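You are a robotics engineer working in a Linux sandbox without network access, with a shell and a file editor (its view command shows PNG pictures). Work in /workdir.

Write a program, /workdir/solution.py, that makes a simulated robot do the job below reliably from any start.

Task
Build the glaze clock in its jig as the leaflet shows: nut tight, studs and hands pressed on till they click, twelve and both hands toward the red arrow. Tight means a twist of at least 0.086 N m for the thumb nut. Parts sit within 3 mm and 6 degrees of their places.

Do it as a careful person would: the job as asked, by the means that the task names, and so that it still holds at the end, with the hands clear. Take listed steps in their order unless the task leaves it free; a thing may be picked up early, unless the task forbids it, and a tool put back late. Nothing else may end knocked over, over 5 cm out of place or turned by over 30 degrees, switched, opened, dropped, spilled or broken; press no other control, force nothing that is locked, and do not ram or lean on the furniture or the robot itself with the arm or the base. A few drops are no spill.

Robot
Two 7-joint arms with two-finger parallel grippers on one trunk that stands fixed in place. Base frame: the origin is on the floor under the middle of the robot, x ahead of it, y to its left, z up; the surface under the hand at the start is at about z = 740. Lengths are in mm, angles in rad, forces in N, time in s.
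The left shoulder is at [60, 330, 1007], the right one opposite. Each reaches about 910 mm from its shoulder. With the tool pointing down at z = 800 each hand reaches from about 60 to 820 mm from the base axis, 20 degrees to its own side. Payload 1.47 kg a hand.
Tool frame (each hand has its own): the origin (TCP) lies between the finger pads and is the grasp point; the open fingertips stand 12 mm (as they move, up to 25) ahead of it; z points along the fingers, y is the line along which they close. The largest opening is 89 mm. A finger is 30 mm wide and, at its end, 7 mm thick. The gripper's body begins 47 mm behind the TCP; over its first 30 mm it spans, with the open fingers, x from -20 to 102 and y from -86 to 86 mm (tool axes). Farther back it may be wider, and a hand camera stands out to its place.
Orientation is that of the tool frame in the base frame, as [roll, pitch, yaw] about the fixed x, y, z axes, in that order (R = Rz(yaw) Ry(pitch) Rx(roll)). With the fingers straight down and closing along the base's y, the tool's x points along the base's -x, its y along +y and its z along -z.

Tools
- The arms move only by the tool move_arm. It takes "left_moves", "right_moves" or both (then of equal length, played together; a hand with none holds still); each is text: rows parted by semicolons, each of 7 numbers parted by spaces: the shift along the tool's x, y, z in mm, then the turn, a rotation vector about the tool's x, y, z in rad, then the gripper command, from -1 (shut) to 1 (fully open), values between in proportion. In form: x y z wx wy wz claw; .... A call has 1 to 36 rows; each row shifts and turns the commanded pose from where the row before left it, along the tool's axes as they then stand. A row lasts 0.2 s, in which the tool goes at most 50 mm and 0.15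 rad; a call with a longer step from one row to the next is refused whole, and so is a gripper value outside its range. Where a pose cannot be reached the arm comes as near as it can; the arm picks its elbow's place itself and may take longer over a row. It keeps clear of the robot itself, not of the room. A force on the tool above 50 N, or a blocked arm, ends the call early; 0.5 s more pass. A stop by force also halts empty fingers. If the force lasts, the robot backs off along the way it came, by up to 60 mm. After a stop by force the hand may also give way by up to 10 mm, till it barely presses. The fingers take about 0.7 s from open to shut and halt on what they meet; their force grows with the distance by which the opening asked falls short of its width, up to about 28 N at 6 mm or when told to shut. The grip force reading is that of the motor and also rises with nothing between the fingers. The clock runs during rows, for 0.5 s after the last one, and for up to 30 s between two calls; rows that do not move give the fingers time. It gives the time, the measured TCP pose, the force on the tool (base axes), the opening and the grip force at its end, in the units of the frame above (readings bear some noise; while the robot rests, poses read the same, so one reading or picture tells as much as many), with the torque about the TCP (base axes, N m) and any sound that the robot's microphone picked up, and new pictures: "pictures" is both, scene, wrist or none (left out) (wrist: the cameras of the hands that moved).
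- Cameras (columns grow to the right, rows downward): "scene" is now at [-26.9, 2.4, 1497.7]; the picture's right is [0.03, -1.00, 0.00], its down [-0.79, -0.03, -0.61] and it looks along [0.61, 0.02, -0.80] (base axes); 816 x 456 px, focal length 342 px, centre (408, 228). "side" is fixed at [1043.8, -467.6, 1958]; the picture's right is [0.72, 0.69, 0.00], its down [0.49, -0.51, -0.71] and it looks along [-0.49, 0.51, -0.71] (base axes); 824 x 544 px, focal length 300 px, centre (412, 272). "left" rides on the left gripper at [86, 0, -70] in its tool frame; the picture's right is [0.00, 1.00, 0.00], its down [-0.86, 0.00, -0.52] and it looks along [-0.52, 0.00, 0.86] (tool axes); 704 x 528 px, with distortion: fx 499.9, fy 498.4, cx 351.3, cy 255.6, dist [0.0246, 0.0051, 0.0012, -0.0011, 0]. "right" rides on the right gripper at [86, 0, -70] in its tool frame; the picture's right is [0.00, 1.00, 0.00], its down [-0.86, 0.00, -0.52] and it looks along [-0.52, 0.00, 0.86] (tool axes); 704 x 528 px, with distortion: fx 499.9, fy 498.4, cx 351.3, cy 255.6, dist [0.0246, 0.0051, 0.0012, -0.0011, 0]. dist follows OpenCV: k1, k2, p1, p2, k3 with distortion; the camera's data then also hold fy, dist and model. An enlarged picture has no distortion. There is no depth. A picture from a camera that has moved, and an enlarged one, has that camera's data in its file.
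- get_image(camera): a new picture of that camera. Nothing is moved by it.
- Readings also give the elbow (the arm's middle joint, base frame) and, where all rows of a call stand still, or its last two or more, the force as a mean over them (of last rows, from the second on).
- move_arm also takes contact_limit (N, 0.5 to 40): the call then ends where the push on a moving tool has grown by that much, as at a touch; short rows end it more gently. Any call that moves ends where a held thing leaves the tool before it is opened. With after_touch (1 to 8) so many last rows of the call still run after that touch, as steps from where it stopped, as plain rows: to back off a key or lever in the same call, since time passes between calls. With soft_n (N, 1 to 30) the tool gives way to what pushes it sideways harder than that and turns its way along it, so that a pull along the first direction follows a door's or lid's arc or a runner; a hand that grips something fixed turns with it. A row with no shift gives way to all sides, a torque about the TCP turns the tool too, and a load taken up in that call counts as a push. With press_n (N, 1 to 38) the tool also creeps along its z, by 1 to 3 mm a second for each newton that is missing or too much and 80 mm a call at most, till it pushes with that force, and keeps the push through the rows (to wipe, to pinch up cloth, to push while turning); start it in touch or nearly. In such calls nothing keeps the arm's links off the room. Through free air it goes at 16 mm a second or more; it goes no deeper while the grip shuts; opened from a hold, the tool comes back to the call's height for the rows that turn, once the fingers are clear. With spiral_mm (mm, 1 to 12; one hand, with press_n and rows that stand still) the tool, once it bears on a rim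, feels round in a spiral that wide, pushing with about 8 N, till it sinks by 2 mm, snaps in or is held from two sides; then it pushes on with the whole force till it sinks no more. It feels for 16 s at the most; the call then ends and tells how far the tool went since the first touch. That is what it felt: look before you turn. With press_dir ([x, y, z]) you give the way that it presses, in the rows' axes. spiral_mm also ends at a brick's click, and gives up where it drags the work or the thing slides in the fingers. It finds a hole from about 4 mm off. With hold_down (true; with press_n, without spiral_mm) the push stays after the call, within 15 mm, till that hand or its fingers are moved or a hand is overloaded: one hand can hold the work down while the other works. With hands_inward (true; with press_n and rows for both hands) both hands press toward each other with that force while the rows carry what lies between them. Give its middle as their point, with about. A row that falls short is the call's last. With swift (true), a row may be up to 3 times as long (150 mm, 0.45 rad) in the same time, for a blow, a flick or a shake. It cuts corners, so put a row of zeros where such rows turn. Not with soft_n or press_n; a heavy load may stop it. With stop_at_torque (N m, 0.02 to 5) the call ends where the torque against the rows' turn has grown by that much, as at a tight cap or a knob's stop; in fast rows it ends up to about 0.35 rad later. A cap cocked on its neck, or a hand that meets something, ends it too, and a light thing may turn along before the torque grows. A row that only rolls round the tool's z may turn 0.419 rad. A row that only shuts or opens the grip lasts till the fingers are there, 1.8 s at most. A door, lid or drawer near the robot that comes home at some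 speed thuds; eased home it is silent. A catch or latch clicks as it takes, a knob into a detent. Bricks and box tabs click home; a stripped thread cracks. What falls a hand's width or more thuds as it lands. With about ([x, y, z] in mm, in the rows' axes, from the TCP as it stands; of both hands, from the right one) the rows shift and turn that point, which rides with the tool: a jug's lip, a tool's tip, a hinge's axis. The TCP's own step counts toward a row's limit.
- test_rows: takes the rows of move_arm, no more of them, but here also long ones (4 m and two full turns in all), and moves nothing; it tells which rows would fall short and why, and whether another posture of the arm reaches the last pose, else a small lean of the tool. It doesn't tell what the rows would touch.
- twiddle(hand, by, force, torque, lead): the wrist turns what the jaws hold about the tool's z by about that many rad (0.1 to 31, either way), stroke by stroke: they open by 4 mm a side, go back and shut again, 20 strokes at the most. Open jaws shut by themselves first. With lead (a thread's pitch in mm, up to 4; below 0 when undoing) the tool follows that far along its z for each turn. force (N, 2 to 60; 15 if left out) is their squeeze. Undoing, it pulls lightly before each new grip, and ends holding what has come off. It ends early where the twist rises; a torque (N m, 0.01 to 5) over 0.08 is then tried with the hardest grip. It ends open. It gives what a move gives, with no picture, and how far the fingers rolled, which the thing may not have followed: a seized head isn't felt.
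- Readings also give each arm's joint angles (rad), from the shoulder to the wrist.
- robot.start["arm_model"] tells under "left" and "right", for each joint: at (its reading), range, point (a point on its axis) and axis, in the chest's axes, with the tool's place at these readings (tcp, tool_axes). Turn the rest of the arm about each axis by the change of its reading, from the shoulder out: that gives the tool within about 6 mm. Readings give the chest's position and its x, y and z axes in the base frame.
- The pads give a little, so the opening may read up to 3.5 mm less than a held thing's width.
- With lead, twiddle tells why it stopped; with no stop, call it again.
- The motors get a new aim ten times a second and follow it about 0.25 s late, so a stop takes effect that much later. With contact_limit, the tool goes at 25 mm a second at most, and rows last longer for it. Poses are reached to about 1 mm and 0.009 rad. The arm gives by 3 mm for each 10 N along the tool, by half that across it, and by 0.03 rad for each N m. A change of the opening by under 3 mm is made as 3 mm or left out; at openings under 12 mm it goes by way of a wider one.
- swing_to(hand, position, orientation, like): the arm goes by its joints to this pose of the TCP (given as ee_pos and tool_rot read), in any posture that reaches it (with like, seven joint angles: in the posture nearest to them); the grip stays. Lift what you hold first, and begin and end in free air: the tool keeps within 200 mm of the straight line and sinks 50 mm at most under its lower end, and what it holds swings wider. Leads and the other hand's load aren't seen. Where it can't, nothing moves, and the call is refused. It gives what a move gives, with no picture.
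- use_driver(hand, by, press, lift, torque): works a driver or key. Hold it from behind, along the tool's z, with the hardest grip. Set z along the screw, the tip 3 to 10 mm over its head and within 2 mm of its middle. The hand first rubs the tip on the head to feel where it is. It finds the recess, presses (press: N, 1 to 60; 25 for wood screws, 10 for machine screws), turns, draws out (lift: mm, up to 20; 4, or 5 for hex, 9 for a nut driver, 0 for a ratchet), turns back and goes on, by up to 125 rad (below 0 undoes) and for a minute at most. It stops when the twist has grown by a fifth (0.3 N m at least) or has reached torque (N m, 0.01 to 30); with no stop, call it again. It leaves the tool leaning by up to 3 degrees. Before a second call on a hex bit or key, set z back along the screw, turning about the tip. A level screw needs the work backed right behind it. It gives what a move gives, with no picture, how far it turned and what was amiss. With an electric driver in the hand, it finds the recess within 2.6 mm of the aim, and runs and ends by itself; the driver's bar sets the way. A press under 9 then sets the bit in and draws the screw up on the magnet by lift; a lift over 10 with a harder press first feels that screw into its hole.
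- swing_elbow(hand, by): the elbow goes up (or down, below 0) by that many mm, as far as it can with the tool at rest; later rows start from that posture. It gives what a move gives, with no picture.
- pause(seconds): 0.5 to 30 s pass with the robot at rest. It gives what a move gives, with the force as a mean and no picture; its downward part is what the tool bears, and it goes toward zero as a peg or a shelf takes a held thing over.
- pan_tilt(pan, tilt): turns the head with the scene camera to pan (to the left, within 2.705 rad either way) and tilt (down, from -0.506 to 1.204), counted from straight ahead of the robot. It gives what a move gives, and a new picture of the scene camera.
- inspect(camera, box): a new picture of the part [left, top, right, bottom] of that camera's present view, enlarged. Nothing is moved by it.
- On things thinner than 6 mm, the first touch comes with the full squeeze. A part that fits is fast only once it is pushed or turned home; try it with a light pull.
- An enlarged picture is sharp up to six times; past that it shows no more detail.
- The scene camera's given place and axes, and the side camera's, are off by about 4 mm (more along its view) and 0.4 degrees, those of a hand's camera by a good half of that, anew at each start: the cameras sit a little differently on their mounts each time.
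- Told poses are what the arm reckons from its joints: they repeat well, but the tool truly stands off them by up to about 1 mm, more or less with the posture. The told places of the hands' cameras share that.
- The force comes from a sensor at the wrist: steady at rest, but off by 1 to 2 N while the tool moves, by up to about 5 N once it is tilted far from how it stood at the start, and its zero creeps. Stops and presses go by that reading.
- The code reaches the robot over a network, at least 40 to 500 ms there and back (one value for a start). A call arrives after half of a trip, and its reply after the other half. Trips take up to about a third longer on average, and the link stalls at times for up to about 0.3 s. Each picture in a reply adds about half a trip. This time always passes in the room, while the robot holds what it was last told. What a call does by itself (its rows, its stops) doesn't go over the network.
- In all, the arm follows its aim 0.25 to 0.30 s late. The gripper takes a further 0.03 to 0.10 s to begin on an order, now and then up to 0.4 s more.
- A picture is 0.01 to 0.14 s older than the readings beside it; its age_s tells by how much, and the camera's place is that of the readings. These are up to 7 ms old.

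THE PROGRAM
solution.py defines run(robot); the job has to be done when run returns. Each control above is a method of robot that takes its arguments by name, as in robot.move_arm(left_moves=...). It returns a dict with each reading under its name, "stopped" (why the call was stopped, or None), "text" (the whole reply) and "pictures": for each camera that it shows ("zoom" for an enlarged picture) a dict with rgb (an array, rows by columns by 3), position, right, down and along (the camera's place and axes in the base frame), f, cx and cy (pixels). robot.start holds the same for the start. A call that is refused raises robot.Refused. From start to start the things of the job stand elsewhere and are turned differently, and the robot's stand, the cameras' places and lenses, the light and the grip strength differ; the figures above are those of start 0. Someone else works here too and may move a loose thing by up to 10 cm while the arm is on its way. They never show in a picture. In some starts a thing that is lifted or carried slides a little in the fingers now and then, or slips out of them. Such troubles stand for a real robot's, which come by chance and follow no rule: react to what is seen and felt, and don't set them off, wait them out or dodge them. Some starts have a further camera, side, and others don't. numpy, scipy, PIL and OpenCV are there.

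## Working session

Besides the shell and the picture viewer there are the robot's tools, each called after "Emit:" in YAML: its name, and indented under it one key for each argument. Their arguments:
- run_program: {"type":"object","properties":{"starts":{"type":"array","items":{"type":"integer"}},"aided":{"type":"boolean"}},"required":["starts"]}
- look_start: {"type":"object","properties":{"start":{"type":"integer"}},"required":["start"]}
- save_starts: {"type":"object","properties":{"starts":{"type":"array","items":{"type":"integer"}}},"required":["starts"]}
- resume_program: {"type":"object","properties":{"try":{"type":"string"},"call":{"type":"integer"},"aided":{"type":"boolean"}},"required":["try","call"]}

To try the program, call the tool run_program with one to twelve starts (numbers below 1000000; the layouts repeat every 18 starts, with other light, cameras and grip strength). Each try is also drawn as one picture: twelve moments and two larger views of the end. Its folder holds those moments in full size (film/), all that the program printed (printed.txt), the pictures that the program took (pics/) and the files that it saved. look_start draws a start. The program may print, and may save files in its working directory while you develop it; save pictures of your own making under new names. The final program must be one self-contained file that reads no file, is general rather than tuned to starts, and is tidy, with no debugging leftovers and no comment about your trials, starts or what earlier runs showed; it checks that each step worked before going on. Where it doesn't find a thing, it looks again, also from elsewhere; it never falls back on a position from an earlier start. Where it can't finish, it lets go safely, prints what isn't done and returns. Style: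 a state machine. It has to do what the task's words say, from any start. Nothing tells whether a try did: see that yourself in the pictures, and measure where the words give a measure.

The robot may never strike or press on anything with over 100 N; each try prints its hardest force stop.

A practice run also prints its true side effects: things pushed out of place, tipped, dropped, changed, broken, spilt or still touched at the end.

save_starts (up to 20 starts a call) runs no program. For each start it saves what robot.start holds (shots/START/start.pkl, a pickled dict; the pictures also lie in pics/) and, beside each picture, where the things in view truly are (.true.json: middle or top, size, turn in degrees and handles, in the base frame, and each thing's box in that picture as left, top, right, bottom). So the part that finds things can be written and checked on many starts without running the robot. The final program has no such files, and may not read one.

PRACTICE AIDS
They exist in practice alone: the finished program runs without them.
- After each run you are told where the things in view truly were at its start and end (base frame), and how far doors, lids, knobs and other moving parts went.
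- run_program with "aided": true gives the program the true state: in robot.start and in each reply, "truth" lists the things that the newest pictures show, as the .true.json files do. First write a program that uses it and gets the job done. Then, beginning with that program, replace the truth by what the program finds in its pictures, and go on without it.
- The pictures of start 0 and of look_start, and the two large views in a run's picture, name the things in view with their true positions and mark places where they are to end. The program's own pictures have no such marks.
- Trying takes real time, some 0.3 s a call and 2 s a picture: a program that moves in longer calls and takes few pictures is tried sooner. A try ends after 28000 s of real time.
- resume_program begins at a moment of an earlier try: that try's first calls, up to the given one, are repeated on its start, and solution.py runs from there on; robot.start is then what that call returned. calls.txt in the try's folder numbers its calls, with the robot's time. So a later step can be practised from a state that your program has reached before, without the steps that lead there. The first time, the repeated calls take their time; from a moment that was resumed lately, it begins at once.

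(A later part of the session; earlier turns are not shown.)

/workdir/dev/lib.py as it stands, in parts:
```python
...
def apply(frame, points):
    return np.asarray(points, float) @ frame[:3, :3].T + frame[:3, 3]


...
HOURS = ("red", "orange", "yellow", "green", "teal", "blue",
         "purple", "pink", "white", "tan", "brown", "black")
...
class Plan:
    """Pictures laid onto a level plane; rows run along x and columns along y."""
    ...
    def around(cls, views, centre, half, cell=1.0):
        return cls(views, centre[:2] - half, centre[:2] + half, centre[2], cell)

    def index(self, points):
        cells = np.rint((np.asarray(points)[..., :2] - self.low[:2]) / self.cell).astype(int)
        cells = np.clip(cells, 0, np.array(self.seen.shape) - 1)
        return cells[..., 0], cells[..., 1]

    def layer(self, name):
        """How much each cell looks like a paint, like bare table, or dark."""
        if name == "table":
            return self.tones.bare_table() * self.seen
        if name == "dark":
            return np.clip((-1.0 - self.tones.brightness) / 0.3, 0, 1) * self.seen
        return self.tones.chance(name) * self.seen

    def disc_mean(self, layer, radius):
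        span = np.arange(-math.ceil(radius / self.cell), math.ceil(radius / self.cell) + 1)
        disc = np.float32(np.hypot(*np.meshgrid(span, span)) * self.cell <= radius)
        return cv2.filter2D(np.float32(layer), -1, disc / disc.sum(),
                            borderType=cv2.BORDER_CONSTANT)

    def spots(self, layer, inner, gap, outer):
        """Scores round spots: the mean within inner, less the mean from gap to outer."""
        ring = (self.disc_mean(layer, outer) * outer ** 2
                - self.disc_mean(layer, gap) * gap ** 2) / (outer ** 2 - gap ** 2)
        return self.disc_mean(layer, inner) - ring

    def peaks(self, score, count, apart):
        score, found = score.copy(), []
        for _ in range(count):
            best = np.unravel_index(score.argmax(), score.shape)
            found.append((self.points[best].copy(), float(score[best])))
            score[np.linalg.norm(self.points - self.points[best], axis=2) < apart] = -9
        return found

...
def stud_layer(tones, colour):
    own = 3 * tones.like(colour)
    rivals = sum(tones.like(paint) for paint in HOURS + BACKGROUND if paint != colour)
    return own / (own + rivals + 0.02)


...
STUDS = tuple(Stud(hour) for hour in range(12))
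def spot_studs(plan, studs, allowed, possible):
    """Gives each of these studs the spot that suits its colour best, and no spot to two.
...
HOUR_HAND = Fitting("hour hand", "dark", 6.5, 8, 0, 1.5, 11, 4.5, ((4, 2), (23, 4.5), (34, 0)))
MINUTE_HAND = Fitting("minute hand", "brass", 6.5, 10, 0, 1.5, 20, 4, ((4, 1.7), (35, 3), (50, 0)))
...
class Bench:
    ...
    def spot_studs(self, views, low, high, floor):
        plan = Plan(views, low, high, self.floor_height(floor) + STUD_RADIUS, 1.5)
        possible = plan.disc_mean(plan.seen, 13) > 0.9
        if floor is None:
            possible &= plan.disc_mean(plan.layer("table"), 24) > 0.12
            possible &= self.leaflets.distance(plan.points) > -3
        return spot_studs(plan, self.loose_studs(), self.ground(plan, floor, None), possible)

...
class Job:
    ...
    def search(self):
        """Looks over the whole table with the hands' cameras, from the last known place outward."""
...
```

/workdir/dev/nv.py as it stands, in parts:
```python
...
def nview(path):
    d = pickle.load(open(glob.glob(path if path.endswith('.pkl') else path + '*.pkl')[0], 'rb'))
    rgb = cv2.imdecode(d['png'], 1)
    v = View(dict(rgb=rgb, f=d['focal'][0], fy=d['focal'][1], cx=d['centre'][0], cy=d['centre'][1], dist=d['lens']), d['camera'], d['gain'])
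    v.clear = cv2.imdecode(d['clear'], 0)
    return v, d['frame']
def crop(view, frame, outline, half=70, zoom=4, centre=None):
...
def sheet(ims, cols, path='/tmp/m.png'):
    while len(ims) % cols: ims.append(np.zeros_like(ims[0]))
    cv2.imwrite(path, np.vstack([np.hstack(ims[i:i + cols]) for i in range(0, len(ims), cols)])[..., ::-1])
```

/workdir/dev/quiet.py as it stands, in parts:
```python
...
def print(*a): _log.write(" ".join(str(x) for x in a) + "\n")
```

View /tmp/m.png

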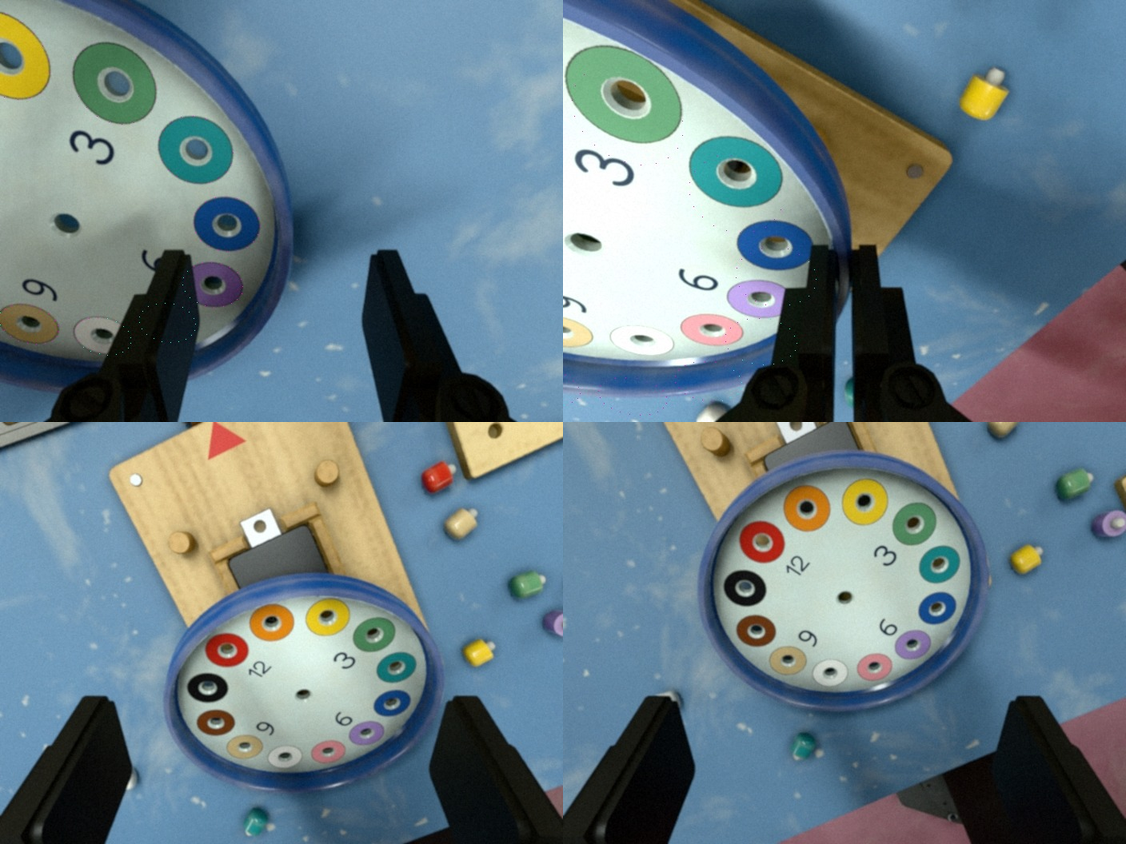

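```bash
cd /workdir && n=$(grep -n "LOCATE hour hand" runs/010_start56/log.txt | head -1 | cut -d: -f1); sed -n "$n,\$p" runs/010_start56/log.txt | cut -c1-170 | grep -v "grip cost" | head -70; python - <<'E'
import glob,re,numpy as np
for d in sorted(glob.glob('/workdir/runs/0[01][09]_*')):
    L=open(d+'/log.txt').read().split('\n')
    for i,l in enumerate(L):
        if '_held_' in l and 'face' not in l:
            v=[float(x) for x in re.findall(r'-?\d+\.\d*(?:e[-+]\d+)?',L[i+1])]
            sh=float(re.search(r'share (\S+)/',l).group(1))
            if sh<0.6 or max(map(abs,v[:3]))>1.5 or max(map(abs,v[3:]))>0.06: print(d[-11:],l[:45],v)
E
```

```text
== LOCATE hour hand
   1173.5 l move10  p[301.2, 419.6, 961.2] w50.0 F[0.3, -0.3, 0.3] q3=-0.454 e122 
   1175.1 l move1  p[299.9, 420.4, 960.0] w50.0 F[0.3, -0.3, 0.2] q3=-0.456 e122 
   1176.0 l move1  p[300.1, 419.5, 960.3] w50.0 F[0.2, -0.5, 0.4] q3=-0.456 e121 
   1178.2 r move7  p[327.8, -202.2, 843.3] w88.8 F[0.1, -0.3, -0.5] q3=0.899 e144 
n102_located_hour_hand at [ 349. -194.  758.]
== PUT_ON_FITTING hour hand
   1180.3 r move6  p[349.1, -193.7, 814.8] w50.8 F[0.2, -0.4, -0.4] q3=1.211 e134 
n103_take_hour_hand share 0.74/65 at [ 349.6 -193.3  758. ]
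      moved by [0.58 0.63 0.  ]
   1181.6 r move1  p[348.9, -193.8, 814.7] w22.8 F[-0.2, -0.4, -0.3] q3=1.211 e134 
   1182.4 r move1  p[349.7, -193.9, 804.5] w22.8 F[0.1, -0.6, -0.4] q3=1.264 e127 
   1184.5 r move7 {'contact_limit': 5.0} p[350.0, -192.8, 784.6] w22.8 F[0.0, -0.4, -0.3] q3=1.391 e109 
   1185.8 r move1  p[350.0, -192.8, 784.7] w13.2 F[-0.1, -0.3, -0.4] q3=1.391 e109 
   1189.6 r move16  p[465.5, 49.0, 839.5] w13.2 F[0.2, -0.7, -0.5] q3=2.093 e135 
n104_held_hour_hand share 0.88/52 at [464.3  49.1 813.5]
      held change [-1.02 -0.03 -0.47] [ 0.    -0.035 -0.002]
      face shift [-0.22  0.85  2.29] share 0.83/143 yaw -0.030
      shaft [0.45 0.59 0.  ] share 0.00/0
   1190.7 r move1  p[465.8, 49.8, 834.0] w13.2 F[-0.3, -0.3, -0.2] q3=2.082 e139 
   1192.6 r move8 {'contact_limit': 3} p[464.8, 50.5, 819.4] w13.2 F[-0.1, -0.3, -0.5] q3=2.105 e141 stopped in row 6 (right hand): the force on the tool changed by as mu
      seat miss [-0.44  0.22  7.38]
   1193.9 r move3 {'press_n': 5} p[465.4, 50.4, 814.6] w13.2 F[-2.5, -0.8, 3.9] q3=2.115 e142 
      seat miss [0.16 0.12 2.58]
      seat miss [0.16 0.12 2.58]
== PRESS_HOME hour hand
   1195.2 r move3 {'press_n': 12} p[465.5, 50.4, 814.4] w13.2 F[-3.6, -1.2, 12.1] q3=2.115 e141 
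   1196.4 r move3 {'press_n': 17} p[465.2, 50.7, 812.9] w13.2 F[-5.3, -1.3, 16.7] q3=2.117 e142 heard: snap
   1197.7 r move3 {'press_n': 3} p[465.2, 50.8, 813.0] w13.2 F[-1.4, 0.7, 3.2] q3=2.115 e142 
      seat miss [0.01 0.56 0.98]
   1199.2 r move1  p[465.2, 50.8, 813.0] w23.2 F[0.1, -0.4, -0.5] q3=2.115 e142 
   1200.2 r move1  p[465.6, 50.0, 856.6] w23.2 F[0.1, -0.5, -0.5] q3=2.037 e138 
== CHECK_PART hour hand
   1201.0 r move1  p[464.4, 50.7, 862.5] w50.4 F[-0.1, -0.2, -0.6] q3=2.026 e137 
      face shift [ 0.92 -0.06  0.01] share 0.85/174 yaw -0.028
n105_check_hour_hand share 0.97/66 at [466.4  50.1 788.6]
      sits [ 0.31 -0.11  2.56] -0.004
== NEXT_PART hour hand
== LOCATE minute hand
   1203.5 r move8  p[324.4, -245.9, 843.2] w88.8 F[0.2, 0.0, -0.3] q3=0.77 e128 
n106_located_minute_hand at [ 347.9 -239.4  758. ]
== PUT_ON_FITTING minute hand
   1205.4 r move5  p[348.0, -239.1, 814.1] w50.8 F[0.4, -0.4, -0.3] q3=1.031 e113 
n107_take_minute_hand share 0.99/87 at [ 347.6 -239.5  758. ]
      moved by [-0.28 -0.13  0.  ]
   1206.7 r move1  p[348.0, -239.0, 814.4] w22.8 F[0.1, -0.3, -0.4] q3=1.03 e113 
   1207.6 r move1  p[347.7, -239.2, 804.3] w22.8 F[0.0, -0.4, -0.5] q3=1.065 e106 
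   1209.6 r move7 {'contact_limit': 5.0} p[347.3, -239.5, 785.0] w22.8 F[-0.1, -0.2, -0.4] q3=1.141 e87 
   1210.7 r move1  p[347.3, -239.6, 785.1] w13.6 F[-0.1, -0.2, -0.1] q3=1.129 e85 
   1215.1 r move18  p[465.7, 49.8, 841.3] w13.6 F[-0.1, -0.1, -0.5] q3=2.155 e123 
n108_held_minute_hand share 0.76/74 at [466.4  49.7 815.2]
      held change [ 0.81  0.19 -0.36] [ 0.     0.004 -0.012]
      face shift [0.   0.28 0.4 ] share 0.87/143 yaw -0.030
   1216.2 r move1  p[465.3, 50.9, 832.2] w13.6 F[0.0, -0.3, -0.3] q3=2.166 e125 
   1218.0 r move4 {'contact_limit': 3} p[465.7, 50.6, 822.8] w13.6 F[-0.1, -0.4, 0.3] q3=2.178 e126 stopped in row 4 (right hand): the force on the tool changed by as muc
      seat miss [ 0.35 -0.13  1.28]
== PRESS_HOME minute hand
   1219.3 r move3 {'press_n': 12} p[465.8, 50.7, 822.3] w13.6 F[-2.2, -1.8, 12.7] q3=2.176 e127 
   1220.6 r move3 {'press_n': 17} p[465.7, 50.6, 821.2] w13.6 F[-4.7, -3.3, 18.3] q3=2.178 e127 heard: snap
   1221.8 r move3 {'press_n': 3} p[465.7, 50.7, 821.2] w13.6 F[0.0, -0.7, 2.7] q3=2.176 e128 
      seat miss [ 0.38 -0.02 -0.32]
   1222.9 r move1  p[464.7, 50.7, 819.1] w22.4 F[-0.2, -0.3, -0.4] q3=2.178 e127 
   1223.9 r move1  p[464.9, 50.2, 864.5] w22.4 F[0.5, -0.3, -0.6] q3=2.105 e123 
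== CHECK_PART minute hand
   1225.3 r move1  p[465.7, 51.0, 870.8] w50.4 F[-0.1, -0.4, -0.5] q3=2.096 e122 
      face shift [ 0.26 -0.07 -0.37] share 0.85/177 yaw -0.030
n109_check_minute_hand share 0.72/87 at [466.2  50.3 796. ]
      sits [-0.09 -0.12  0.91] -0.011
== NEXT_PART minute hand
== INSPECT minute hand
009_start36 n084_held_tan_stud share 0.97/35 at [613.8  6 [-0.68, 0.1, 1.61, -0.0, -0.003, 0.0]
009_start44 n006_held_movement share 0.82/74 at [664.3  9 [0.04, 0.6, 0.84, 0.004, 0.011, -0.084]
009_start44 n059_held_purple_stud share 0.88/33 at [603.2 [-1.02, -0.28, 2.0, -0.0, -0.024, 0.0]
009_start44 n077_held_white_stud share 0.82/33 at [635.3  [-0.04, 0.65, 1.73, 0.0, -0.013, -0.0]
010_start47 n052_held_teal_stud share 0.95/39 at [484.5   [-0.07, 0.6, 1.73, -0.0, -0.039, 0.0]
010_start47 n093_held_black_stud share 0.85/39 at [567.2  [0.13, 0.25, 2.16, 0.0, -0.025, 0.0]
010_start55 n006_held_movement share 0.84/80 at [664.8 10 [-1.66, -0.67, 0.69, -0.007, -0.002, 0.003]
010_start55 n084_held_tan_stud share 0.83/36 at [667.7 16 [-0.6, -0.48, 1.63, -0.0, 0.011, 0.0]
010_start56 n006_held_movement share 0.86/74 at [463.8  4 [-2.01, 0.71, 1.35, 0.001, -0.002, -0.003]
010_start56 n020_held_nut share 0.89/55 at [467.   51.2 8 [1.94, 0.65, 0.1, -0.0, -0.003, 0.0]
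010_start56 n039_held_yellow_stud share 0.94/35 at [494.  [-0.18, 0.6, 1.51, 0.0, -0.037, -0.0]
010_start56 n062_held_blue_stud share 0.87/38 at [410.9   [-1.34, 0.49, 2.25, -0.0, -0.032, -0.0]
010_start56 n067_held_purple_stud share 0.62/42 at [406.7 [1.63, 0.19, -0.82, -0.0, 0.001, 0.0]
010_start56 n088_held_tan_stud share 0.88/33 at [466.2 11 [0.68, 0.39, 2.99, 0.0, -0.036, -0.0]
```

```bash
cd /workdir && cat src/25_colours.py; sed -n 1,94p src/20_views.py
```

```text
# --------------------------------------------------------------------------
# Colours, and finding things by them in a plan view
# --------------------------------------------------------------------------

HOURS = ("red", "orange", "yellow", "green", "teal", "blue",
         "purple", "pink", "white", "tan", "brown", "black")
TABLE_COLOUR = np.array([0.36, 0.50, 0.61])

# Hue (degrees), saturation and log brightness, then how much each of the three varies.
PAINTS = {
    "red": (9, .79, -.6, 5, .15, .4), "orange": (33, .79, -.3, 4, .12, .25),
    "yellow": (50, .78, -.25, 4, .13, .3), "green": (131, .35, -.6, 14, .10, .3),
    "teal": (178, .62, -.72, 6, .18, .35), "blue": (215, .70, -.7, 3, .14, .4),
    "purple": (264, .28, -.4, 10, .06, .3), "pink": (-1, .31, -.3, 8, .07, .3),
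    "white": (90, .04, -.15, 60, .05, .25), "tan": (45, .34, -.33, 4, .07, .3),
    "brown": (28, .62, -.95, 5, .17, .3), "black": (45, .2, -1.7, 40, .22, .4),
    "table": (206, .41, -.5, 3, .06, .2), "shadow": (205, .45, -.9, 5, .09, .35),
    "smear": (202, .24, -.35, 6, .09, .18),
    "brass": (46, .80, -.55, 5, .15, .5), "wood": (44, .40, -.15, 8, .14, .4),
    "grey": (90, .04, -.45, 60, .08, .35), "case": (200, .08, -1.5, 60, .14, .55),
}
BACKGROUND = ("table", "shadow", "smear")


def table_gain(picture):
    """The gains that give the blue table in this picture its true colour."""
    rgb = picture["rgb"][::4, ::4].reshape(-1, 3).astype(float)
    ratio = (rgb[:, 0] + 12) / (rgb[:, 2] + 12)
    blue = (ratio > 0.4) & (ratio < 0.86) & (rgb.mean(1) > 55) & (rgb[:, 1] > rgb[:, 0])
    if blue.mean() < 0.03:
        return None
    return TABLE_COLOUR / np.median(rgb[blue], 0)


class Tones:
    """Tells how well each of many balanced colours agrees with a paint."""

    def __init__(self, colours):
        hsv = cv2.cvtColor(np.float32(colours).reshape(-1, 1, 3), cv2.COLOR_RGB2HSV)
        hue, saturation, value = np.moveaxis(hsv.reshape(np.shape(colours)), -1, 0)
        self.a, self.b = saturation * np.cos(np.radians(hue)), saturation * np.sin(np.radians(hue))
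        self.brightness = np.log(value + 0.03)
        self.known = {}

    def like(self, paint):
        if paint not in self.known:
            hue, saturation, brightness, by_hue, by_saturation, by_brightness = PAINTS[paint]
            cos, sin = math.cos(math.radians(hue)), math.sin(math.radians(hue))
            across = (self.b * cos - self.a * sin) / (0.02 + saturation * math.radians(by_hue))
            along = (self.a * cos + self.b * sin - saturation) / by_saturation
            light = (self.brightness - brightness) / by_brightness
            self.known[paint] = np.exp(-0.5 * (across ** 2 + along ** 2 + light ** 2))
            if paint in ("black", "case"):
                self.known[paint] += np.clip((-1.45 - self.brightness) / 0.4, 0, 1)
        return self.known[paint]

    def chance(self, paint, rivals=BACKGROUND):
        """The chance that a colour is this paint, and neither a rival nor something unknown."""
        others = sum(self.like(rival) for rival in rivals if rival != paint)
        return self.like(paint) / (self.like(paint) + others + 0.01)

    def bare_table(self):
        table = sum(self.like(paint) for paint in BACKGROUND)
        return table / (table + self.like("blue") + self.like("white") + 0.003)


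class Plan:
    """Pictures laid onto a level plane; rows run along x and columns along y."""

    def __init__(self, views, low, high, z, cell):
        self.views, self.low, self.cell = views, np.array([low[0], low[1], z], float), cell
        x, y = np.meshgrid(np.arange(low[0], high[0], cell), np.arange(low[1], high[1], cell),
                           indexing="ij")
        self.points = np.dstack([x, y, np.full_like(x, z)]).astype(float)
        colours = np.zeros(self.points.shape, np.float32)
        self.seen = np.zeros(x.shape, bool)
        for view in views:
            pixels = view.project(self.points)
            fresh = view.shows(pixels) & ~self.seen
            colours[fresh] = view.balanced(pixels[fresh])
            self.seen |= fresh
        self.tones = Tones(colours)

    @classmethod
    def around(cls, views, centre, half, cell=1.0):
        return cls(views, centre[:2] - half, centre[:2] + half, centre[2], cell)

    def index(self, points):
        cells = np.rint((np.asarray(points)[..., :2] - self.low[:2]) / self.cell).astype(int)
        cells = np.clip(cells, 0, np.array(self.seen.shape) - 1)
        return cells[..., 0], cells[..., 1]

    def layer(self, name):
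        """How much each cell looks like a paint, like bare table, or dark."""
        if name == "table":
            return self.tones.bare_table() * self.seen
        if name == "dark":
            return np.clip((-1.0 - self.tones.brightness) / 0.3, 0, 1) * self.seen
        return self.tones.chance(name) * self.seen

    def disc_mean(self, layer, radius):
        span = np.arange(-math.ceil(radius / self.cell), math.ceil(radius / self.cell) + 1)
        disc = np.float32(np.hypot(*np.meshgrid(span, span)) * self.cell <= radius)
        return cv2.filter2D(np.float32(layer), -1, disc / disc.sum(),
                            borderType=cv2.BORDER_CONSTANT)

    def spots(self, layer, inner, gap, outer):
        """Scores round spots: the mean within inner, less the mean from gap to outer."""
        ring = (self.disc_mean(layer, outer) * outer ** 2
                - self.disc_mean(layer, gap) * gap ** 2) / (outer ** 2 - gap ** 2)
        return self.disc_mean(layer, inner) - ring

    def peaks(self, score, count, apart):
        score, found = score.copy(), []
        for _ in range(count):
            best = np.unravel_index(score.argmax(), score.shape)
            found.append((self.points[best].copy(), float(score[best])))
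            score[np.linalg.norm(self.points - self.points[best], axis=2) < apart] = -9
        return found

    def covered(self, points):
        """The cells that the convex hull of these points stands on or hides."""
        points = np.concatenate([self.views[0].slide(points, self.low[2]), points])
        cells = np.rint((points[:, 1::-1] - self.low[1::-1]) / self.cell).astype(np.int32)
        mask = np.zeros(self.seen.shape, np.uint8)
        return cv2.fillConvexPoly(mask, cv2.convexHull(cells), 1) > 0

    def match(self, template, yaws, blur, allowed=True):
        """The level pose and the score (1 at best) with which a template suits the plan best.

        A template lists (layer, points, weight): the mean of the layer over those points counts
        with that weight.
        """
        pad = int(max(np.hypot(*np.transpose(points)[:2]).max()
                      for _, points, _ in template) / self.cell) + 2
        layers = [np.pad(cv2.GaussianBlur(np.float32(self.layer(name)), (0, 0), blur / self.cell),
                         pad) for name, _, _ in template]
        rows, columns = self.seen.shape
        full = sum(max(weight, 0) for _, _, weight in template)
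        best = None, -9.0
        for yaw in yaws:
            score = np.zeros((rows, columns), np.float32)
            for layer, (_, points, weight) in zip(layers, template):
                cells = np.asarray(points, float)[:, :2] @ turn(yaw * Z)[:2, :2].T / self.cell
                total = np.zeros_like(score)
                for row, column in np.rint(cells).astype(int) + pad:
                    total += layer[row:row + rows, column:column + columns]
                score += weight / full / len(points) * total
            score = np.where(allowed, score, -9)
            at = np.unravel_index(score.argmax(), score.shape)
            if score[at] > best[1]:
                best = flat_pose(self.points[at], yaw), float(score[at])
        return best


def all_yaws(degrees):
    return np.radians(np.arange(0, 360, degrees))


# --------------------------------------------------------------------------
# Pictures, and fitting outlines to them
# --------------------------------------------------------------------------

def told_camera(picture):
    axes = np.array([picture["right"], picture["down"], picture["along"]], float).T
    return pose(picture["position"], Rotation.from_matrix(axes).as_matrix())


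class View:
    """A picture with its camera, its white balance, and the solids known to hide parts of it."""

    def __init__(self, picture, camera=None, gain=1.0):
        self.rgb = np.ascontiguousarray(picture["rgb"], np.uint8)
        self.smooth = cv2.GaussianBlur(self.rgb.astype(np.float32), (0, 0), 1.0)
        self.camera = told_camera(picture) if camera is None else camera
        self.gain = gain
        self.focal = np.array([picture["f"], picture.get("fy", picture["f"])], float)
        self.centre = np.array([picture["cx"], picture["cy"]], float)
        self.lens = np.array(picture.get("dist", np.zeros(5)), float)
        self.size = np.array(self.rgb.shape[1::-1])
        self.clear = np.zeros(self.rgb.shape[:2], np.uint8)
        self.clear[3:-3, 3:-3] = 1

    def project(self, points):
        local = apply(inverse(self.camera), points)
        plane = np.clip(local[..., :2] / np.maximum(local[..., 2:], 1.0), -4, 4)
        return self._bend(plane) * self.focal + self.centre

    def _bend(self, plane):
        if not self.lens.any():
            return plane
        k1, k2, p1, p2, k3 = self.lens
        x, y = plane[..., 0], plane[..., 1]
        r2 = x * x + y * y
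        gain = 1 + r2 * (k1 + r2 * (k2 + r2 * k3))
        return np.stack([x * gain + 2 * p1 * x * y + p2 * (r2 + 2 * x * x),
                         y * gain + p1 * (r2 + 2 * y * y) + 2 * p2 * x * y], -1)

    def ray(self, pixels):
        bent = (np.asarray(pixels, float) - self.centre) / self.focal
        plane = bent
        for _ in range(4):
            plane = plane + bent - self._bend(plane)
        return np.concatenate([plane, np.ones_like(plane[..., :1])], -1) @ self.camera[:3, :3].T

    def slide(self, points, z):
        """Moves points along their lines of sight to that height."""
        eye = place(self.camera)
        rays = np.asarray(points, float) - eye
        return eye + rays * ((z - eye[2]) / rays[..., 2:])

    def scale(self, point):
        """Pixels to a millimetre at that point."""
        return self.focal[0] / max(apply(inverse(self.camera), point)[2], 1.0)

    def hide(self, points):
        """Marks the pixels behind the convex hull of these points as not to be used."""
        hull = cv2.convexHull(np.clip(self.project(points), -9999, 9999).astype(np.int32))
        cv2.fillConvexPoly(self.clear, hull, 0)

    def less(self, solids):
        """A copy of this view in which these solids hide what lies behind them."""
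        view = copy.copy(self)
        view.clear = self.clear.copy()
        for solid in solids:
            view.hide(solid.hull(1.0))
        return view

    def shows(self, pixels):
        return self.sample(pixels, self.clear) > 0

    def sample(self, pixels, image=None):
        """Interpolates the smoothed picture, or another of its size, at these pixels."""
        image = self.smooth if image is None else image
        flat = (pixels.reshape(-1, 2) - 0.5).astype(np.float32)
        count = len(flat)
        grid = np.concatenate([flat, np.zeros((1024 - count % 1024, 2), np.float32)])
        values = cv2.remap(image, grid.reshape(-1, 1024, 2), None, cv2.INTER_LINEAR,
                           borderMode=cv2.BORDER_REPLICATE)
        return values.reshape(len(grid), -1)[:count].reshape(pixels.shape[:-1] + image.shape[2:])

    def balanced(self, pixels):
        """The true colours at these pixels; what is burnt out counts as white."""
        raw = self.sample(pixels)
        burnt = np.clip((raw.min(-1, keepdims=True) - 212) / 30, 0, 1)
        colours = raw * self.gain
        return (1 - burnt) * colours + burnt * raw * np.max(self.gain)

    def colours(self, points):
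        return self.balanced(self.project(points))
```

```bash
cd /workdir && python - <<'E'
import sys; sys.path.insert(0,'dev')
from nv import *
ims=[]
for p in ['n105','n109','n110','n111']:
    v,f=nview('runs/010_start56/'+p); ims.append(crop(v,f,(HOUR_HAND if p in('n105','n110') else MINUTE_HAND).outline,half=130 if p<'n110' else 65,zoom=2 if p<'n110' else 4,centre=apply(f,[20,0,0])))
sheet(ims,2)
E
tail -12 runs/010_start56/log.txt | cut -c1-150
```

```text
== INSPECT minute hand
   1229.4 r move12  p[299.1, -419.2, 960.7] w50.4 F[-0.2, -0.1, -0.4] q3=0.333 e87 
   1233.5 l move17  p[462.2, 41.0, 902.4] w88.8 F[0.3, -0.3, 0.3] q3=-0.445 e19 
      face shift [-1.03 -0.33 -1.73] share 0.89/180 yaw -0.032
n110_final_hour_hand share 0.58/65 at [465.1  50.2 794.2]
      yaw -0.125
n111_final_minute_hand share 0.71/89 at [465.1  50.2 792.5]
      yaw -0.003
== FINISH minute hand
   1237.9 l move17  p[298.8, 419.7, 961.7] w88.8 F[0.7, -1.0, 0.1] q3=-0.478 e130 
   1238.8 l move1  p[298.7, 419.8, 961.8] w88.8 F[0.3, -0.5, 0.3] q3=-0.478 e130 
   1239.6 l move1  p[299.9, 419.6, 959.4] w88.8 F[0.0, -0.4, 0.3] q3=-0.483 e131 
```

View /tmp/m.png

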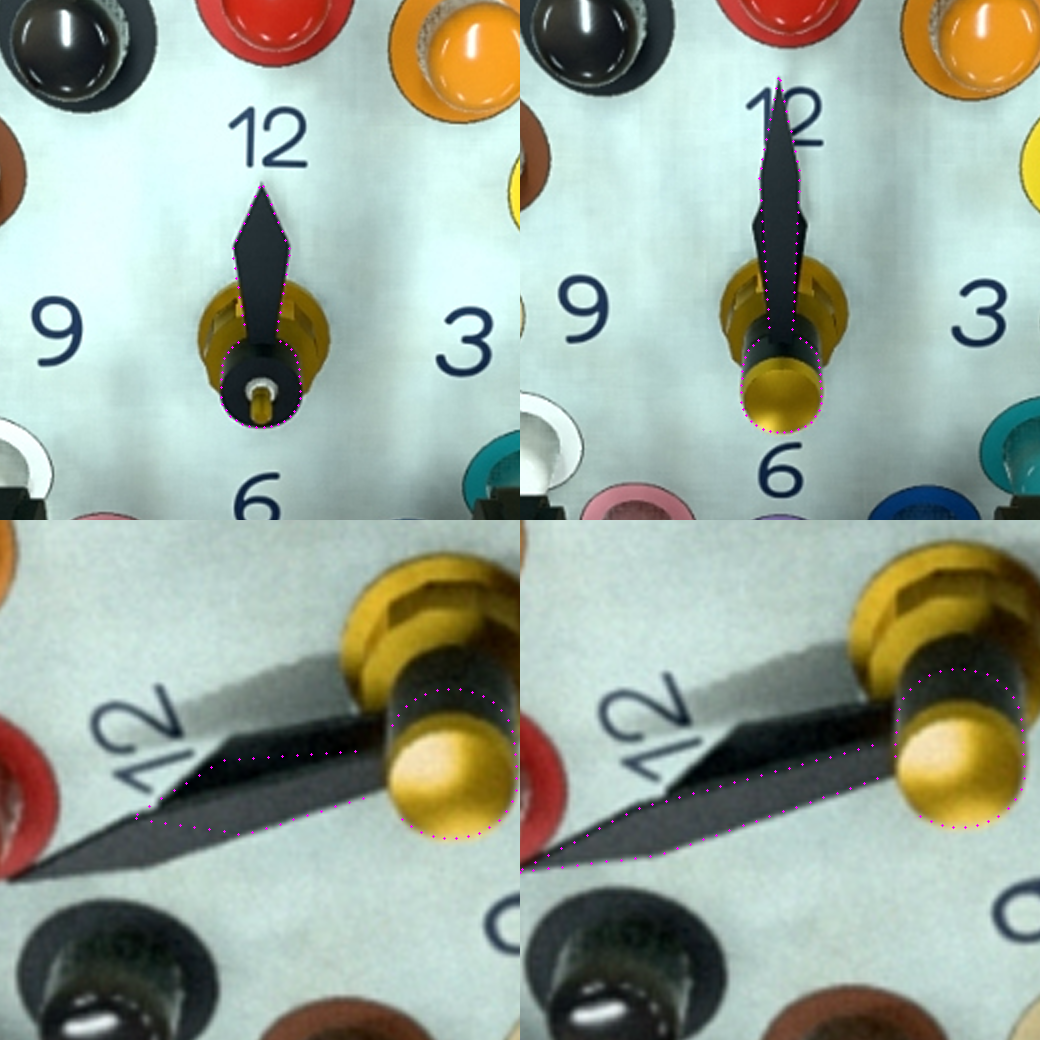

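```bash
cd /workdir && grep -n "left the tool" runs/00[78]*/log.txt | cut -c1-220; for r in runs/008_*; do echo $r $(grep -c "^== \(TAKE\|FIT_\|PUT_\)" $r/log.txt); done; sed -n 574,625p runs/010_start40/log.txt | grep -v " move1 " | cut -c1-150; echo; sed -n 430,462p runs/010_start47/log.txt | grep -v " move1 " | cut -c1-150; echo;  sed -n 340,362p runs/010_start62/log.txt | grep -v " move1 " | cut -c1-150
```

```text
runs/008_start18 1
runs/008_start19 33
runs/008_start20 23
      sits [0.16 0.26 0.59] 0.000
== NEXT_PART teal stud
== LOCATE blue stud
   748.6 l move12  p[302.0, 421.5, 959.9] w50.0 F[0.1, 0.1, -0.1] q3=-0.553 e151 
   755.1 r move11  p[630.4, -102.7, 827.1] w88.8 F[-0.2, -0.1, -0.1] q3=0.321 e41 
n053_not_seen_blue_stud
== SEARCH blue stud
   757.7 r move3  p[644.5, -96.9, 952.7] w88.8 F[0.1, -0.2, 0.3] q3=0.407 e32 
      saw blue stud [667.3 -86.6 748. ] axis [-0.98 -0.18 -0.03] merit 0.71 score 1.35
      saw pink stud [764.1 -51.4 748. ] axis [ 0.42 -0.91 -0.03] merit 0.77 score 1.02
      saw tan stud [ 785.7 -176.3  748. ] axis [-0.17  0.99 -0.03] merit 0.94 score 1.59
      saw brown stud [ 822.8 -215.3  748. ] axis [-0.97 -0.25 -0.03] merit 0.86 score 1.61
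n054_search_blue_stud at [667.3 -86.6 748. ]
   759.5 r move2  p[728.7, -117.0, 965.0] w88.8 F[-0.4, -0.4, -0.2] q3=0.344 e33 
      saw blue stud [667.4 -86.6 751.6] axis [-0.9  -0.18 -0.4 ] merit 0.62 score 1.31
      saw pink stud [764.9 -51.1 748. ] axis [ 0.69 -0.72 -0.03] merit 0.96 score 1.65
      saw tan stud [ 785.4 -176.5  748.3] axis [-0.16  0.99 -0.06] merit 0.95 score 1.43
      saw brown stud [ 822.6 -215.2  748. ] axis [-0.96 -0.26 -0.03] merit 0.93 score 1.47
n055_search_blue_stud at [667.4 -86.6 751.6]
   761.9 r move4  p[549.4, -120.4, 963.6] w88.8 F[0.3, 0.1, 0.0] q3=0.449 e0 
      saw blue stud [666.6 -86.4 748. ] axis [-0.99 -0.15 -0.03] merit 0.81 score 1.36
      saw purple stud [499.8  12.2 748. ] axis [ 0.66 -0.75 -0.03] merit 0.96 score 1.72
      saw black stud [499.7  84.1 746.4] axis [ 0.35 -0.73  0.59] merit 0.76 score 1.15
n056_search_blue_stud at [666.6 -86.4 748. ]
== LOCATE blue stud
   764.3 r move4  p[630.3, -101.3, 826.7] w88.8 F[-0.3, -0.3, -0.6] q3=0.337 e43 
n057_not_seen_blue_stud
!! the blue stud does not show from near
== RECOVER blue stud
== NEXT_PART blue stud
== LOCATE blue stud
n058_not_seen_blue_stud
== SEARCH blue stud
   774.1 r move3  p[645.5, -95.8, 953.0] w88.8 F[-0.3, -0.5, -0.3] q3=0.414 e33 
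      saw blue stud [666.  -86.9 748. ] axis [-0.96 -0.27 -0.03] merit 0.71 score 1.03
      saw pink stud [765.5 -50.8 748. ] axis [ 0.66 -0.75 -0.03] merit 0.89 score 1.60
      saw tan stud [ 791.8 -171.   748. ] axis [-0.99 -0.17 -0.03] merit 0.94 score 1.06
      saw brown stud [ 822.7 -214.4  748. ] axis [-0.95 -0.3  -0.03] merit 0.86 score 1.62
      saw black stud [505.7  73.1 752.9] axis [-0.48  0.66 -0.57] merit 0.47 score 0.82
n059_search_blue_stud at [666.  -86.9 748. ]
      saw blue stud [667.7 -86.4 751.7] axis [-0.9  -0.15 -0.42] merit 0.68 score 1.31
      saw pink stud [765.4 -51.3 748. ] axis [ 0.68 -0.73 -0.03] merit 0.96 score 1.56

   544.7 r move13  p[348.9, -144.7, 788.9] w15.6 F[-0.1, -0.1, 0.6] q3=0.003 e1 
   547.0 r move8 {'contact_limit': 3} p[348.7, -144.6, 767.6] w15.6 F[-0.4, -0.4, 0.9] q3=0.005 e0 
== NEXT_PART green stud
== LOCATE green stud
   552.3 r move11  p[329.7, -163.1, 834.1] w88.7 F[-0.6, -0.1, 0.6] q3=0.183 e19 
n041_not_seen_green_stud
== SEARCH green stud
   554.0 r move3  p[330.7, -163.4, 954.9] w88.7 F[-0.7, -0.3, 0.7] q3=0.113 e26 
      saw green stud [ 349.9 -153.   748. ] axis [-0.18  0.98 -0.03] merit 0.85 score 1.58
      saw teal stud [382.5 -34.3 748. ] axis [ 0.19  0.98 -0.03] merit 0.88 score 1.77
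      saw black stud [ 396.2 -304.5  748. ] axis [ 0.46 -0.89 -0.03] merit 0.89 score 1.60
n042_search_green_stud at [ 349.9 -153.   748. ]
== LOCATE green stud
   556.2 r move3  p[329.4, -165.3, 832.5] w88.7 F[-0.3, -0.4, 0.3] q3=0.155 e16 
n043_not_seen_green_stud
!! the green stud does not show from near
== RECOVER green stud
== NEXT_PART green stud
== LOCATE green stud
      saw green stud [ 350.3 -153.2  748. ] axis [-0.19  0.98 -0.03] merit 0.86 score 1.63
n044_located_green_stud at [ 350.3 -153.2  748. ]
== TAKE_STUD green stud
      grip cost -6.0 -> -6.0 room 7.3 right slide 3.6 width 6.8 gap 5 lean 0.00 roll -1.88
   566.3 r move16  p[353.9, -168.3, 797.1] w40.1 F[0.0, -0.3, 0.3] q3=0.532 e18 
n045_take_green_stud share 0.93/72 at [ 350.6 -153.3  748. ]
      moved by [ 0.27 -0.13  0.  ]

n031_check_orange_stud share 0.84/56 at [718.7  68.2 774.5]
      sits [-0.03 -0.02  0.1 ] -0.000
== NEXT_PART orange stud
== LOCATE yellow stud
   449.4 l move13  p[299.9, 420.2, 959.6] w50.0 F[0.0, -0.5, 0.3] q3=-2.576 e157 
   454.2 l swin  p[299.6, 420.2, 959.9] w50.0 F[0.1, -0.4, 0.3] q3=-0.012 e3 
   456.8 r move9  p[407.5, -138.8, 827.0] w88.7 F[-0.3, -0.2, -0.1] q3=0.654 e26 
n032_not_seen_yellow_stud
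== SEARCH yellow stud
   458.4 r move3  p[420.1, -132.1, 953.3] w88.7 F[-0.1, -0.4, 0.1] q3=0.555 e72 
      saw yellow stud [ 442.2 -120.5  748. ] axis [ 0.96 -0.28 -0.03] merit 0.90 score 1.54
n033_search_yellow_stud at [ 442.2 -120.5  748. ]
== LOCATE yellow stud
   461.7 r move3  p[409.4, -139.1, 828.0] w88.7 F[-0.3, -0.4, -0.2] q3=0.667 e26 
      saw yellow stud [ 442.3 -120.7  748. ] axis [ 0.96 -0.27 -0.03] merit 0.88 score 1.58
n034_located_yellow_stud at [ 442.3 -120.7  748. ]
== TAKE_STUD yellow stud
      grip cost -6.0 -> -6.0 room 7.3 right slide 3.6 width 6.8 gap 5 lean 0.00 roll 2.34
   467.0 r move21  p[427.3, -115.8, 797.4] w40.0 F[-0.3, 0.0, -0.1] q3=0.613 e32 
n035_take_yellow_stud share 0.93/73 at [ 442.8 -120.6  748. ]
      moved by [0.57 0.05 0.  ]
```

```bash
cd /workdir && python - <<'E'
import sys; sys.path.insert(0,'dev')
from nv import *
ims=[]
for p,c,h in [('010_start40/n053',(667,-86.6,748),5),('010_start47/n041',(350,-153,748),3),('010_start62/n032',(442,-120.6,748),2)]:
    v,f=nview('runs/'+p); c=np.array(c,float)
    plan=Plan.around([v],c,115,1.5)
    sc=plan.spots(stud_layer(plan.tones,HOURS[h])*plan.seen,7,11,15)
    print(p, plan.peaks(sc,2,14), v.gain*255, plan.disc_mean(plan.layer('table'),24)[plan.index(c)], plan.disc_mean(plan.seen,13)[plan.index(c)])
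    ims.append(cv2.resize(v.rgb,(528,396)))
    ims.append(cv2.resize(np.uint8(255*np.dstack([stud_layer(plan.tones,HOURS[h])*plan.seen,plan.seen*0.3,plan.layer('table')]))[::-1,::-1],(528,396)))
sheet(ims[::2]+ims[1::2],3)
E
```

```text
010_start40/n053 [(array([658.5, -87.6, 748. ]), 0.7029404640197754), (array([670.5,  12.9, 748. ]), 0.23219114542007446)] [1.06744186 1.02       0.99711538] 0.5062718 1.0
010_start47/n041 [(array([ 349. , -146.5,  748. ]), 0.8800055384635925), (array([ 401.5, -140.5,  748. ]), 0.009995349682867527)] [1.16202532 1.07142857 1.03013245] 0.82984513 1.0
010_start62/n032 [(array([ 448.5, -123.1,  748. ]), 0.8778142929077148), (array([ 535.5, -184.6,  748. ]), 0.007071916479617357)] [0.87428571 0.87328767 0.86899441] 0.6125738 1.0
```

View /tmp/m.png

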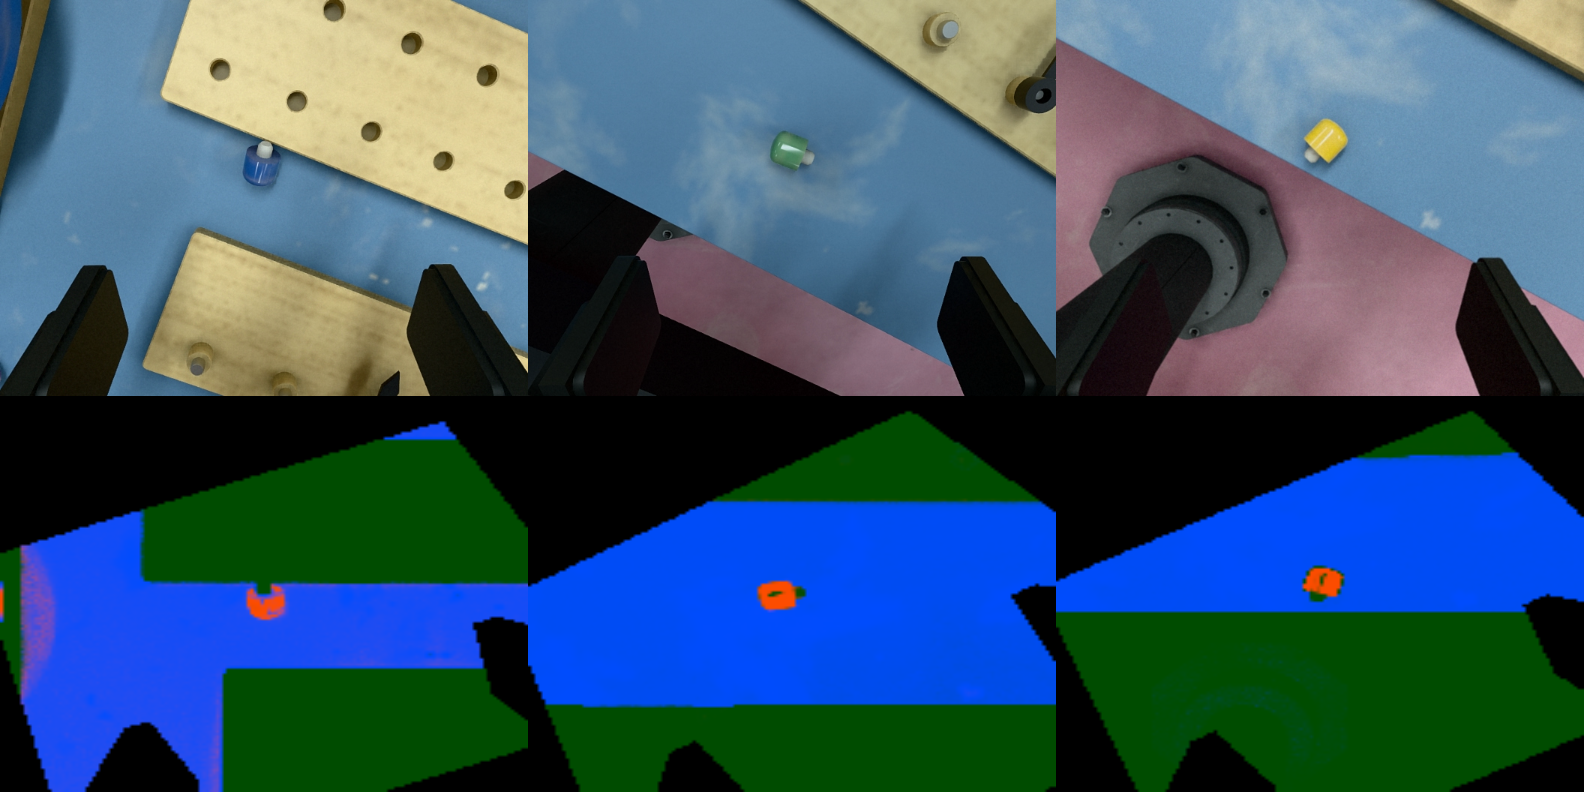

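```bash
cd /workdir && python - <<'E'
import sys; sys.path.insert(0,'dev')
from nv import *
for p,c,h in [('010_start40/n053',(667,-86.6,748),5),('010_start47/n041',(350,-153,748),3),('010_start62/n032',(442,-120.6,748),2)]:
    v,f=nview('runs/'+p); c=np.array(c,float)
    for dx in (0,0.4,0.8,5):
        plan=Plan.around([v],c+(dx,dx,0),115,1.5)
        poss=(plan.disc_mean(plan.seen,13)>0.9)&(plan.disc_mean(plan.layer('table'),24)>0.12)
        r=spot_studs(plan,list(STUDS[h:]),True,poss)
        print(p,dx,[(s.colour,np.round(q[:2]).tolist(),round(float(m),2)) for s,q,m in r if m>0.15 or s is STUDS[h]])
E
sed -n 425,436p runs/010_start47/log.txt | cut -c1-150
```

```text
010_start40/n053 0 [('blue', [658.0, -88.0], 0.7), ('white', [672.0, -88.0], 0.23), ('tan', [681.0, -41.0], 0.56), ('brown', [561.0, -74.0], 0.2), ('black', [681.0, 19.0], 0.16)]
010_start40/n053 0.4 [('blue', [659.0, -87.0], 0.72), ('white', [671.0, -83.0], 0.25), ('tan', [681.0, -41.0], 0.55), ('brown', [681.0, 19.0], 0.23), ('black', [624.0, -159.0], 0.16)]
010_start40/n053 0.8 [('blue', [659.0, -87.0], 0.71), ('white', [679.0, -85.0], 0.17), ('tan', [680.0, -40.0], 0.56), ('brown', [682.0, 20.0], 0.25), ('black', [620.0, -129.0], 0.16)]
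010_start40/n053 5 [('blue', [659.0, -87.0], 0.71), ('white', [671.0, -84.0], 0.26), ('tan', [680.0, -41.0], 0.56), ('brown', [680.0, 24.0], 0.44), ('black', [665.0, 24.0], 0.2)]
010_start47/n041 0 [('green', [349.0, -146.0], 0.88), ('pink', [278.0, -259.0], 0.5), ('tan', [414.0, -238.0], 0.65), ('brown', [412.0, -223.0], 0.19), ('black', [278.0, -114.0], 0.57)]
010_start47/n041 0.4 [('green', [348.0, -148.0], 0.88), ('pink', [277.0, -259.0], 0.51), ('tan', [414.0, -238.0], 0.62), ('brown', [418.0, -173.0], 0.18), ('black', [279.0, -113.0], 0.58)]
010_start47/n041 0.8 [('green', [338.0, -152.0], 0.28), ('pink', [278.0, -258.0], 0.51), ('white', [348.0, -147.0], 0.19), ('tan', [414.0, -237.0], 0.63), ('brown', [419.0, -173.0], 0.2), ('black', [278.0, -113.0], 0.6)]
010_start47/n041 5 [('green', [348.0, -148.0], 0.88), ('pink', [278.0, -254.0], 0.51), ('tan', [414.0, -238.0], 0.62), ('brown', [418.0, -173.0], 0.18), ('black', [279.0, -114.0], 0.58)]
010_start62/n032 0 [('yellow', [448.0, -123.0], 0.88), ('pink', [424.0, -69.0], 0.47), ('tan', [534.0, -188.0], 0.59), ('black', [522.0, -197.0], 0.27)]
010_start62/n032 0.4 [('yellow', [449.0, -123.0], 0.87), ('pink', [423.0, -69.0], 0.48), ('tan', [534.0, -187.0], 0.61), ('black', [423.0, -16.0], 0.22)]
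010_start62/n032 0.8 [('yellow', [449.0, -122.0], 0.87), ('pink', [424.0, -16.0], 0.49), ('tan', [535.0, -185.0], 0.61), ('black', [518.0, -176.0], 0.23)]
010_start62/n032 5 [('yellow', [449.0, -123.0], 0.87), ('pink', [424.0, -16.0], 0.48), ('tan', [534.0, -187.0], 0.6), ('black', [518.0, -183.0], 0.23)]
      moved by [ 0.08 -0.14  0.  ]
   536.9 r move1  p[324.6, -173.2, 796.3] w24.8 F[-0.3, -0.3, 0.9] q3=0.112 e6 
   537.9 r move1  p[325.8, -173.7, 786.5] w24.8 F[-0.3, -0.2, 0.7] q3=0.113 e5 
   540.1 r move7 {'contact_limit': 5.0} p[325.2, -173.0, 766.6] w24.8 F[-0.5, -0.7, 1.0] q3=0.119 e3 
   541.3 r move1  p[325.0, -173.1, 766.6] w15.6 F[-0.4, -0.4, 1.1] q3=0.119 e3 
   544.7 r move13  p[348.9, -144.7, 788.9] w15.6 F[-0.1, -0.1, 0.6] q3=0.003 e1 
   547.0 r move8 {'contact_limit': 3} p[348.7, -144.6, 767.6] w15.6 F[-0.4, -0.4, 0.9] q3=0.005 e0 
   548.2 r move1  p[348.8, -144.6, 767.8] w22.4 F[-0.3, -0.2, 0.6] q3=0.007 e1 
   549.3 r move1  p[348.5, -144.6, 813.1] w22.4 F[0.1, 0.0, 0.4] q3=0.01 e0 
== NEXT_PART green stud
== LOCATE green stud
   552.3 r move11  p[329.7, -163.1, 834.1] w88.7 F[-0.6, -0.1, 0.6] q3=0.183 e19 
```

```bash
cd /workdir && ls runs | tr '\n' ' '; grep -l -i "left the\|slid\|thud" runs/*/*.txt; grep -n -i "left the\|thud" runs/00[78]*/*.txt | cut -c1-240 | head; grep -n "^!!" runs/008*/log.txt | cut -c1-140
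```

```text
002_start0 003_start0 004_start19 004_start22 004_start24 004_start25 005_start18 005_start20 005_start21 005_start26 005_start27 005_start28 005_start29 005_start30 005_start31 005_start32 005_start33 005_start34 006_start18 006_start27 006_start33 007_start18 007_start19 008_start18 008_start19 008_start20 009_start36 009_start37 009_start38 009_start44 010_start40 010_start43 010_start46 010_start47 010_start48 010_start55 010_start56 010_start62 runs/008_start18/log.txt
runs/008_start19/log.txt
runs/008_start20/log.txt
runs/009_start36/log.txt
runs/009_start37/log.txt
runs/009_start38/log.txt
runs/009_start44/log.txt
runs/010_start40/log.txt
runs/010_start43/log.txt
runs/010_start46/log.txt
runs/010_start47/log.txt
runs/010_start48/log.txt
runs/010_start55/log.txt
runs/010_start56/log.txt
runs/010_start62/log.txt
runs/008_start18/log.txt:64:!! the movement has left the fingers
runs/008_start18/log.txt:64:!! the movement has left the fingers
runs/008_start18/log.txt:72:!! no camera can be brought over [615.   1. 740.]
runs/008_start18/log.txt:80:!! no camera can be brought over [615.   1. 740.]
runs/008_start18/log.txt:88:!! no camera can be brought over [615.   1. 740.]
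runs/008_start18/log.txt:96:!! no camera can be brought over [615.   1. 740.]
runs/008_start18/log.txt:104:!! no camera can be brought over [615.   1. 740.]
runs/008_start18/log.txt:112:!! no camera can be brought over [615.   1. 740.]
runs/008_start18/log.txt:120:!! no camera can be brought over [615.   1. 740.]
runs/008_start19/log.txt:727:!! the pink stud is no longer where it was
runs/008_start19/log.txt:743:!! the pink stud is no longer where it was
runs/008_start19/log.txt:762:!! the pink stud is no longer where it was
runs/008_start19/log.txt:779:!! the pink stud is no longer where it was
runs/008_start19/log.txt:797:!! the pink stud is no longer where it was
runs/008_start19/log.txt:813:!! the pink stud is no longer where it was
runs/008_start19/log.txt:829:!! the pink stud is no longer where it was
runs/008_start19/log.txt:845:!! the pink stud is no longer where it was
runs/008_start20/log.txt:226:!! the fingers met something beside the red stud
runs/008_start20/log.txt:391:!! the yellow stud is no longer where it was
runs/008_start20/log.txt:461:!! no hand can get at the green stud
runs/008_start20/log.txt:475:!! no hand can get at the green stud
runs/008_start20/log.txt:489:!! no hand can get at the green stud
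runs/008_start20/log.txt:503:!! no hand can get at the green stud
runs/008_start20/log.txt:517:!! no hand can get at the green stud
runs/008_start20/log.txt:531:!! no hand can get at the green stud
runs/008_start20/log.txt:545:!! no hand can get at the green stud
runs/008_start20/log.txt:559:!! no hand can get at the green stud
```

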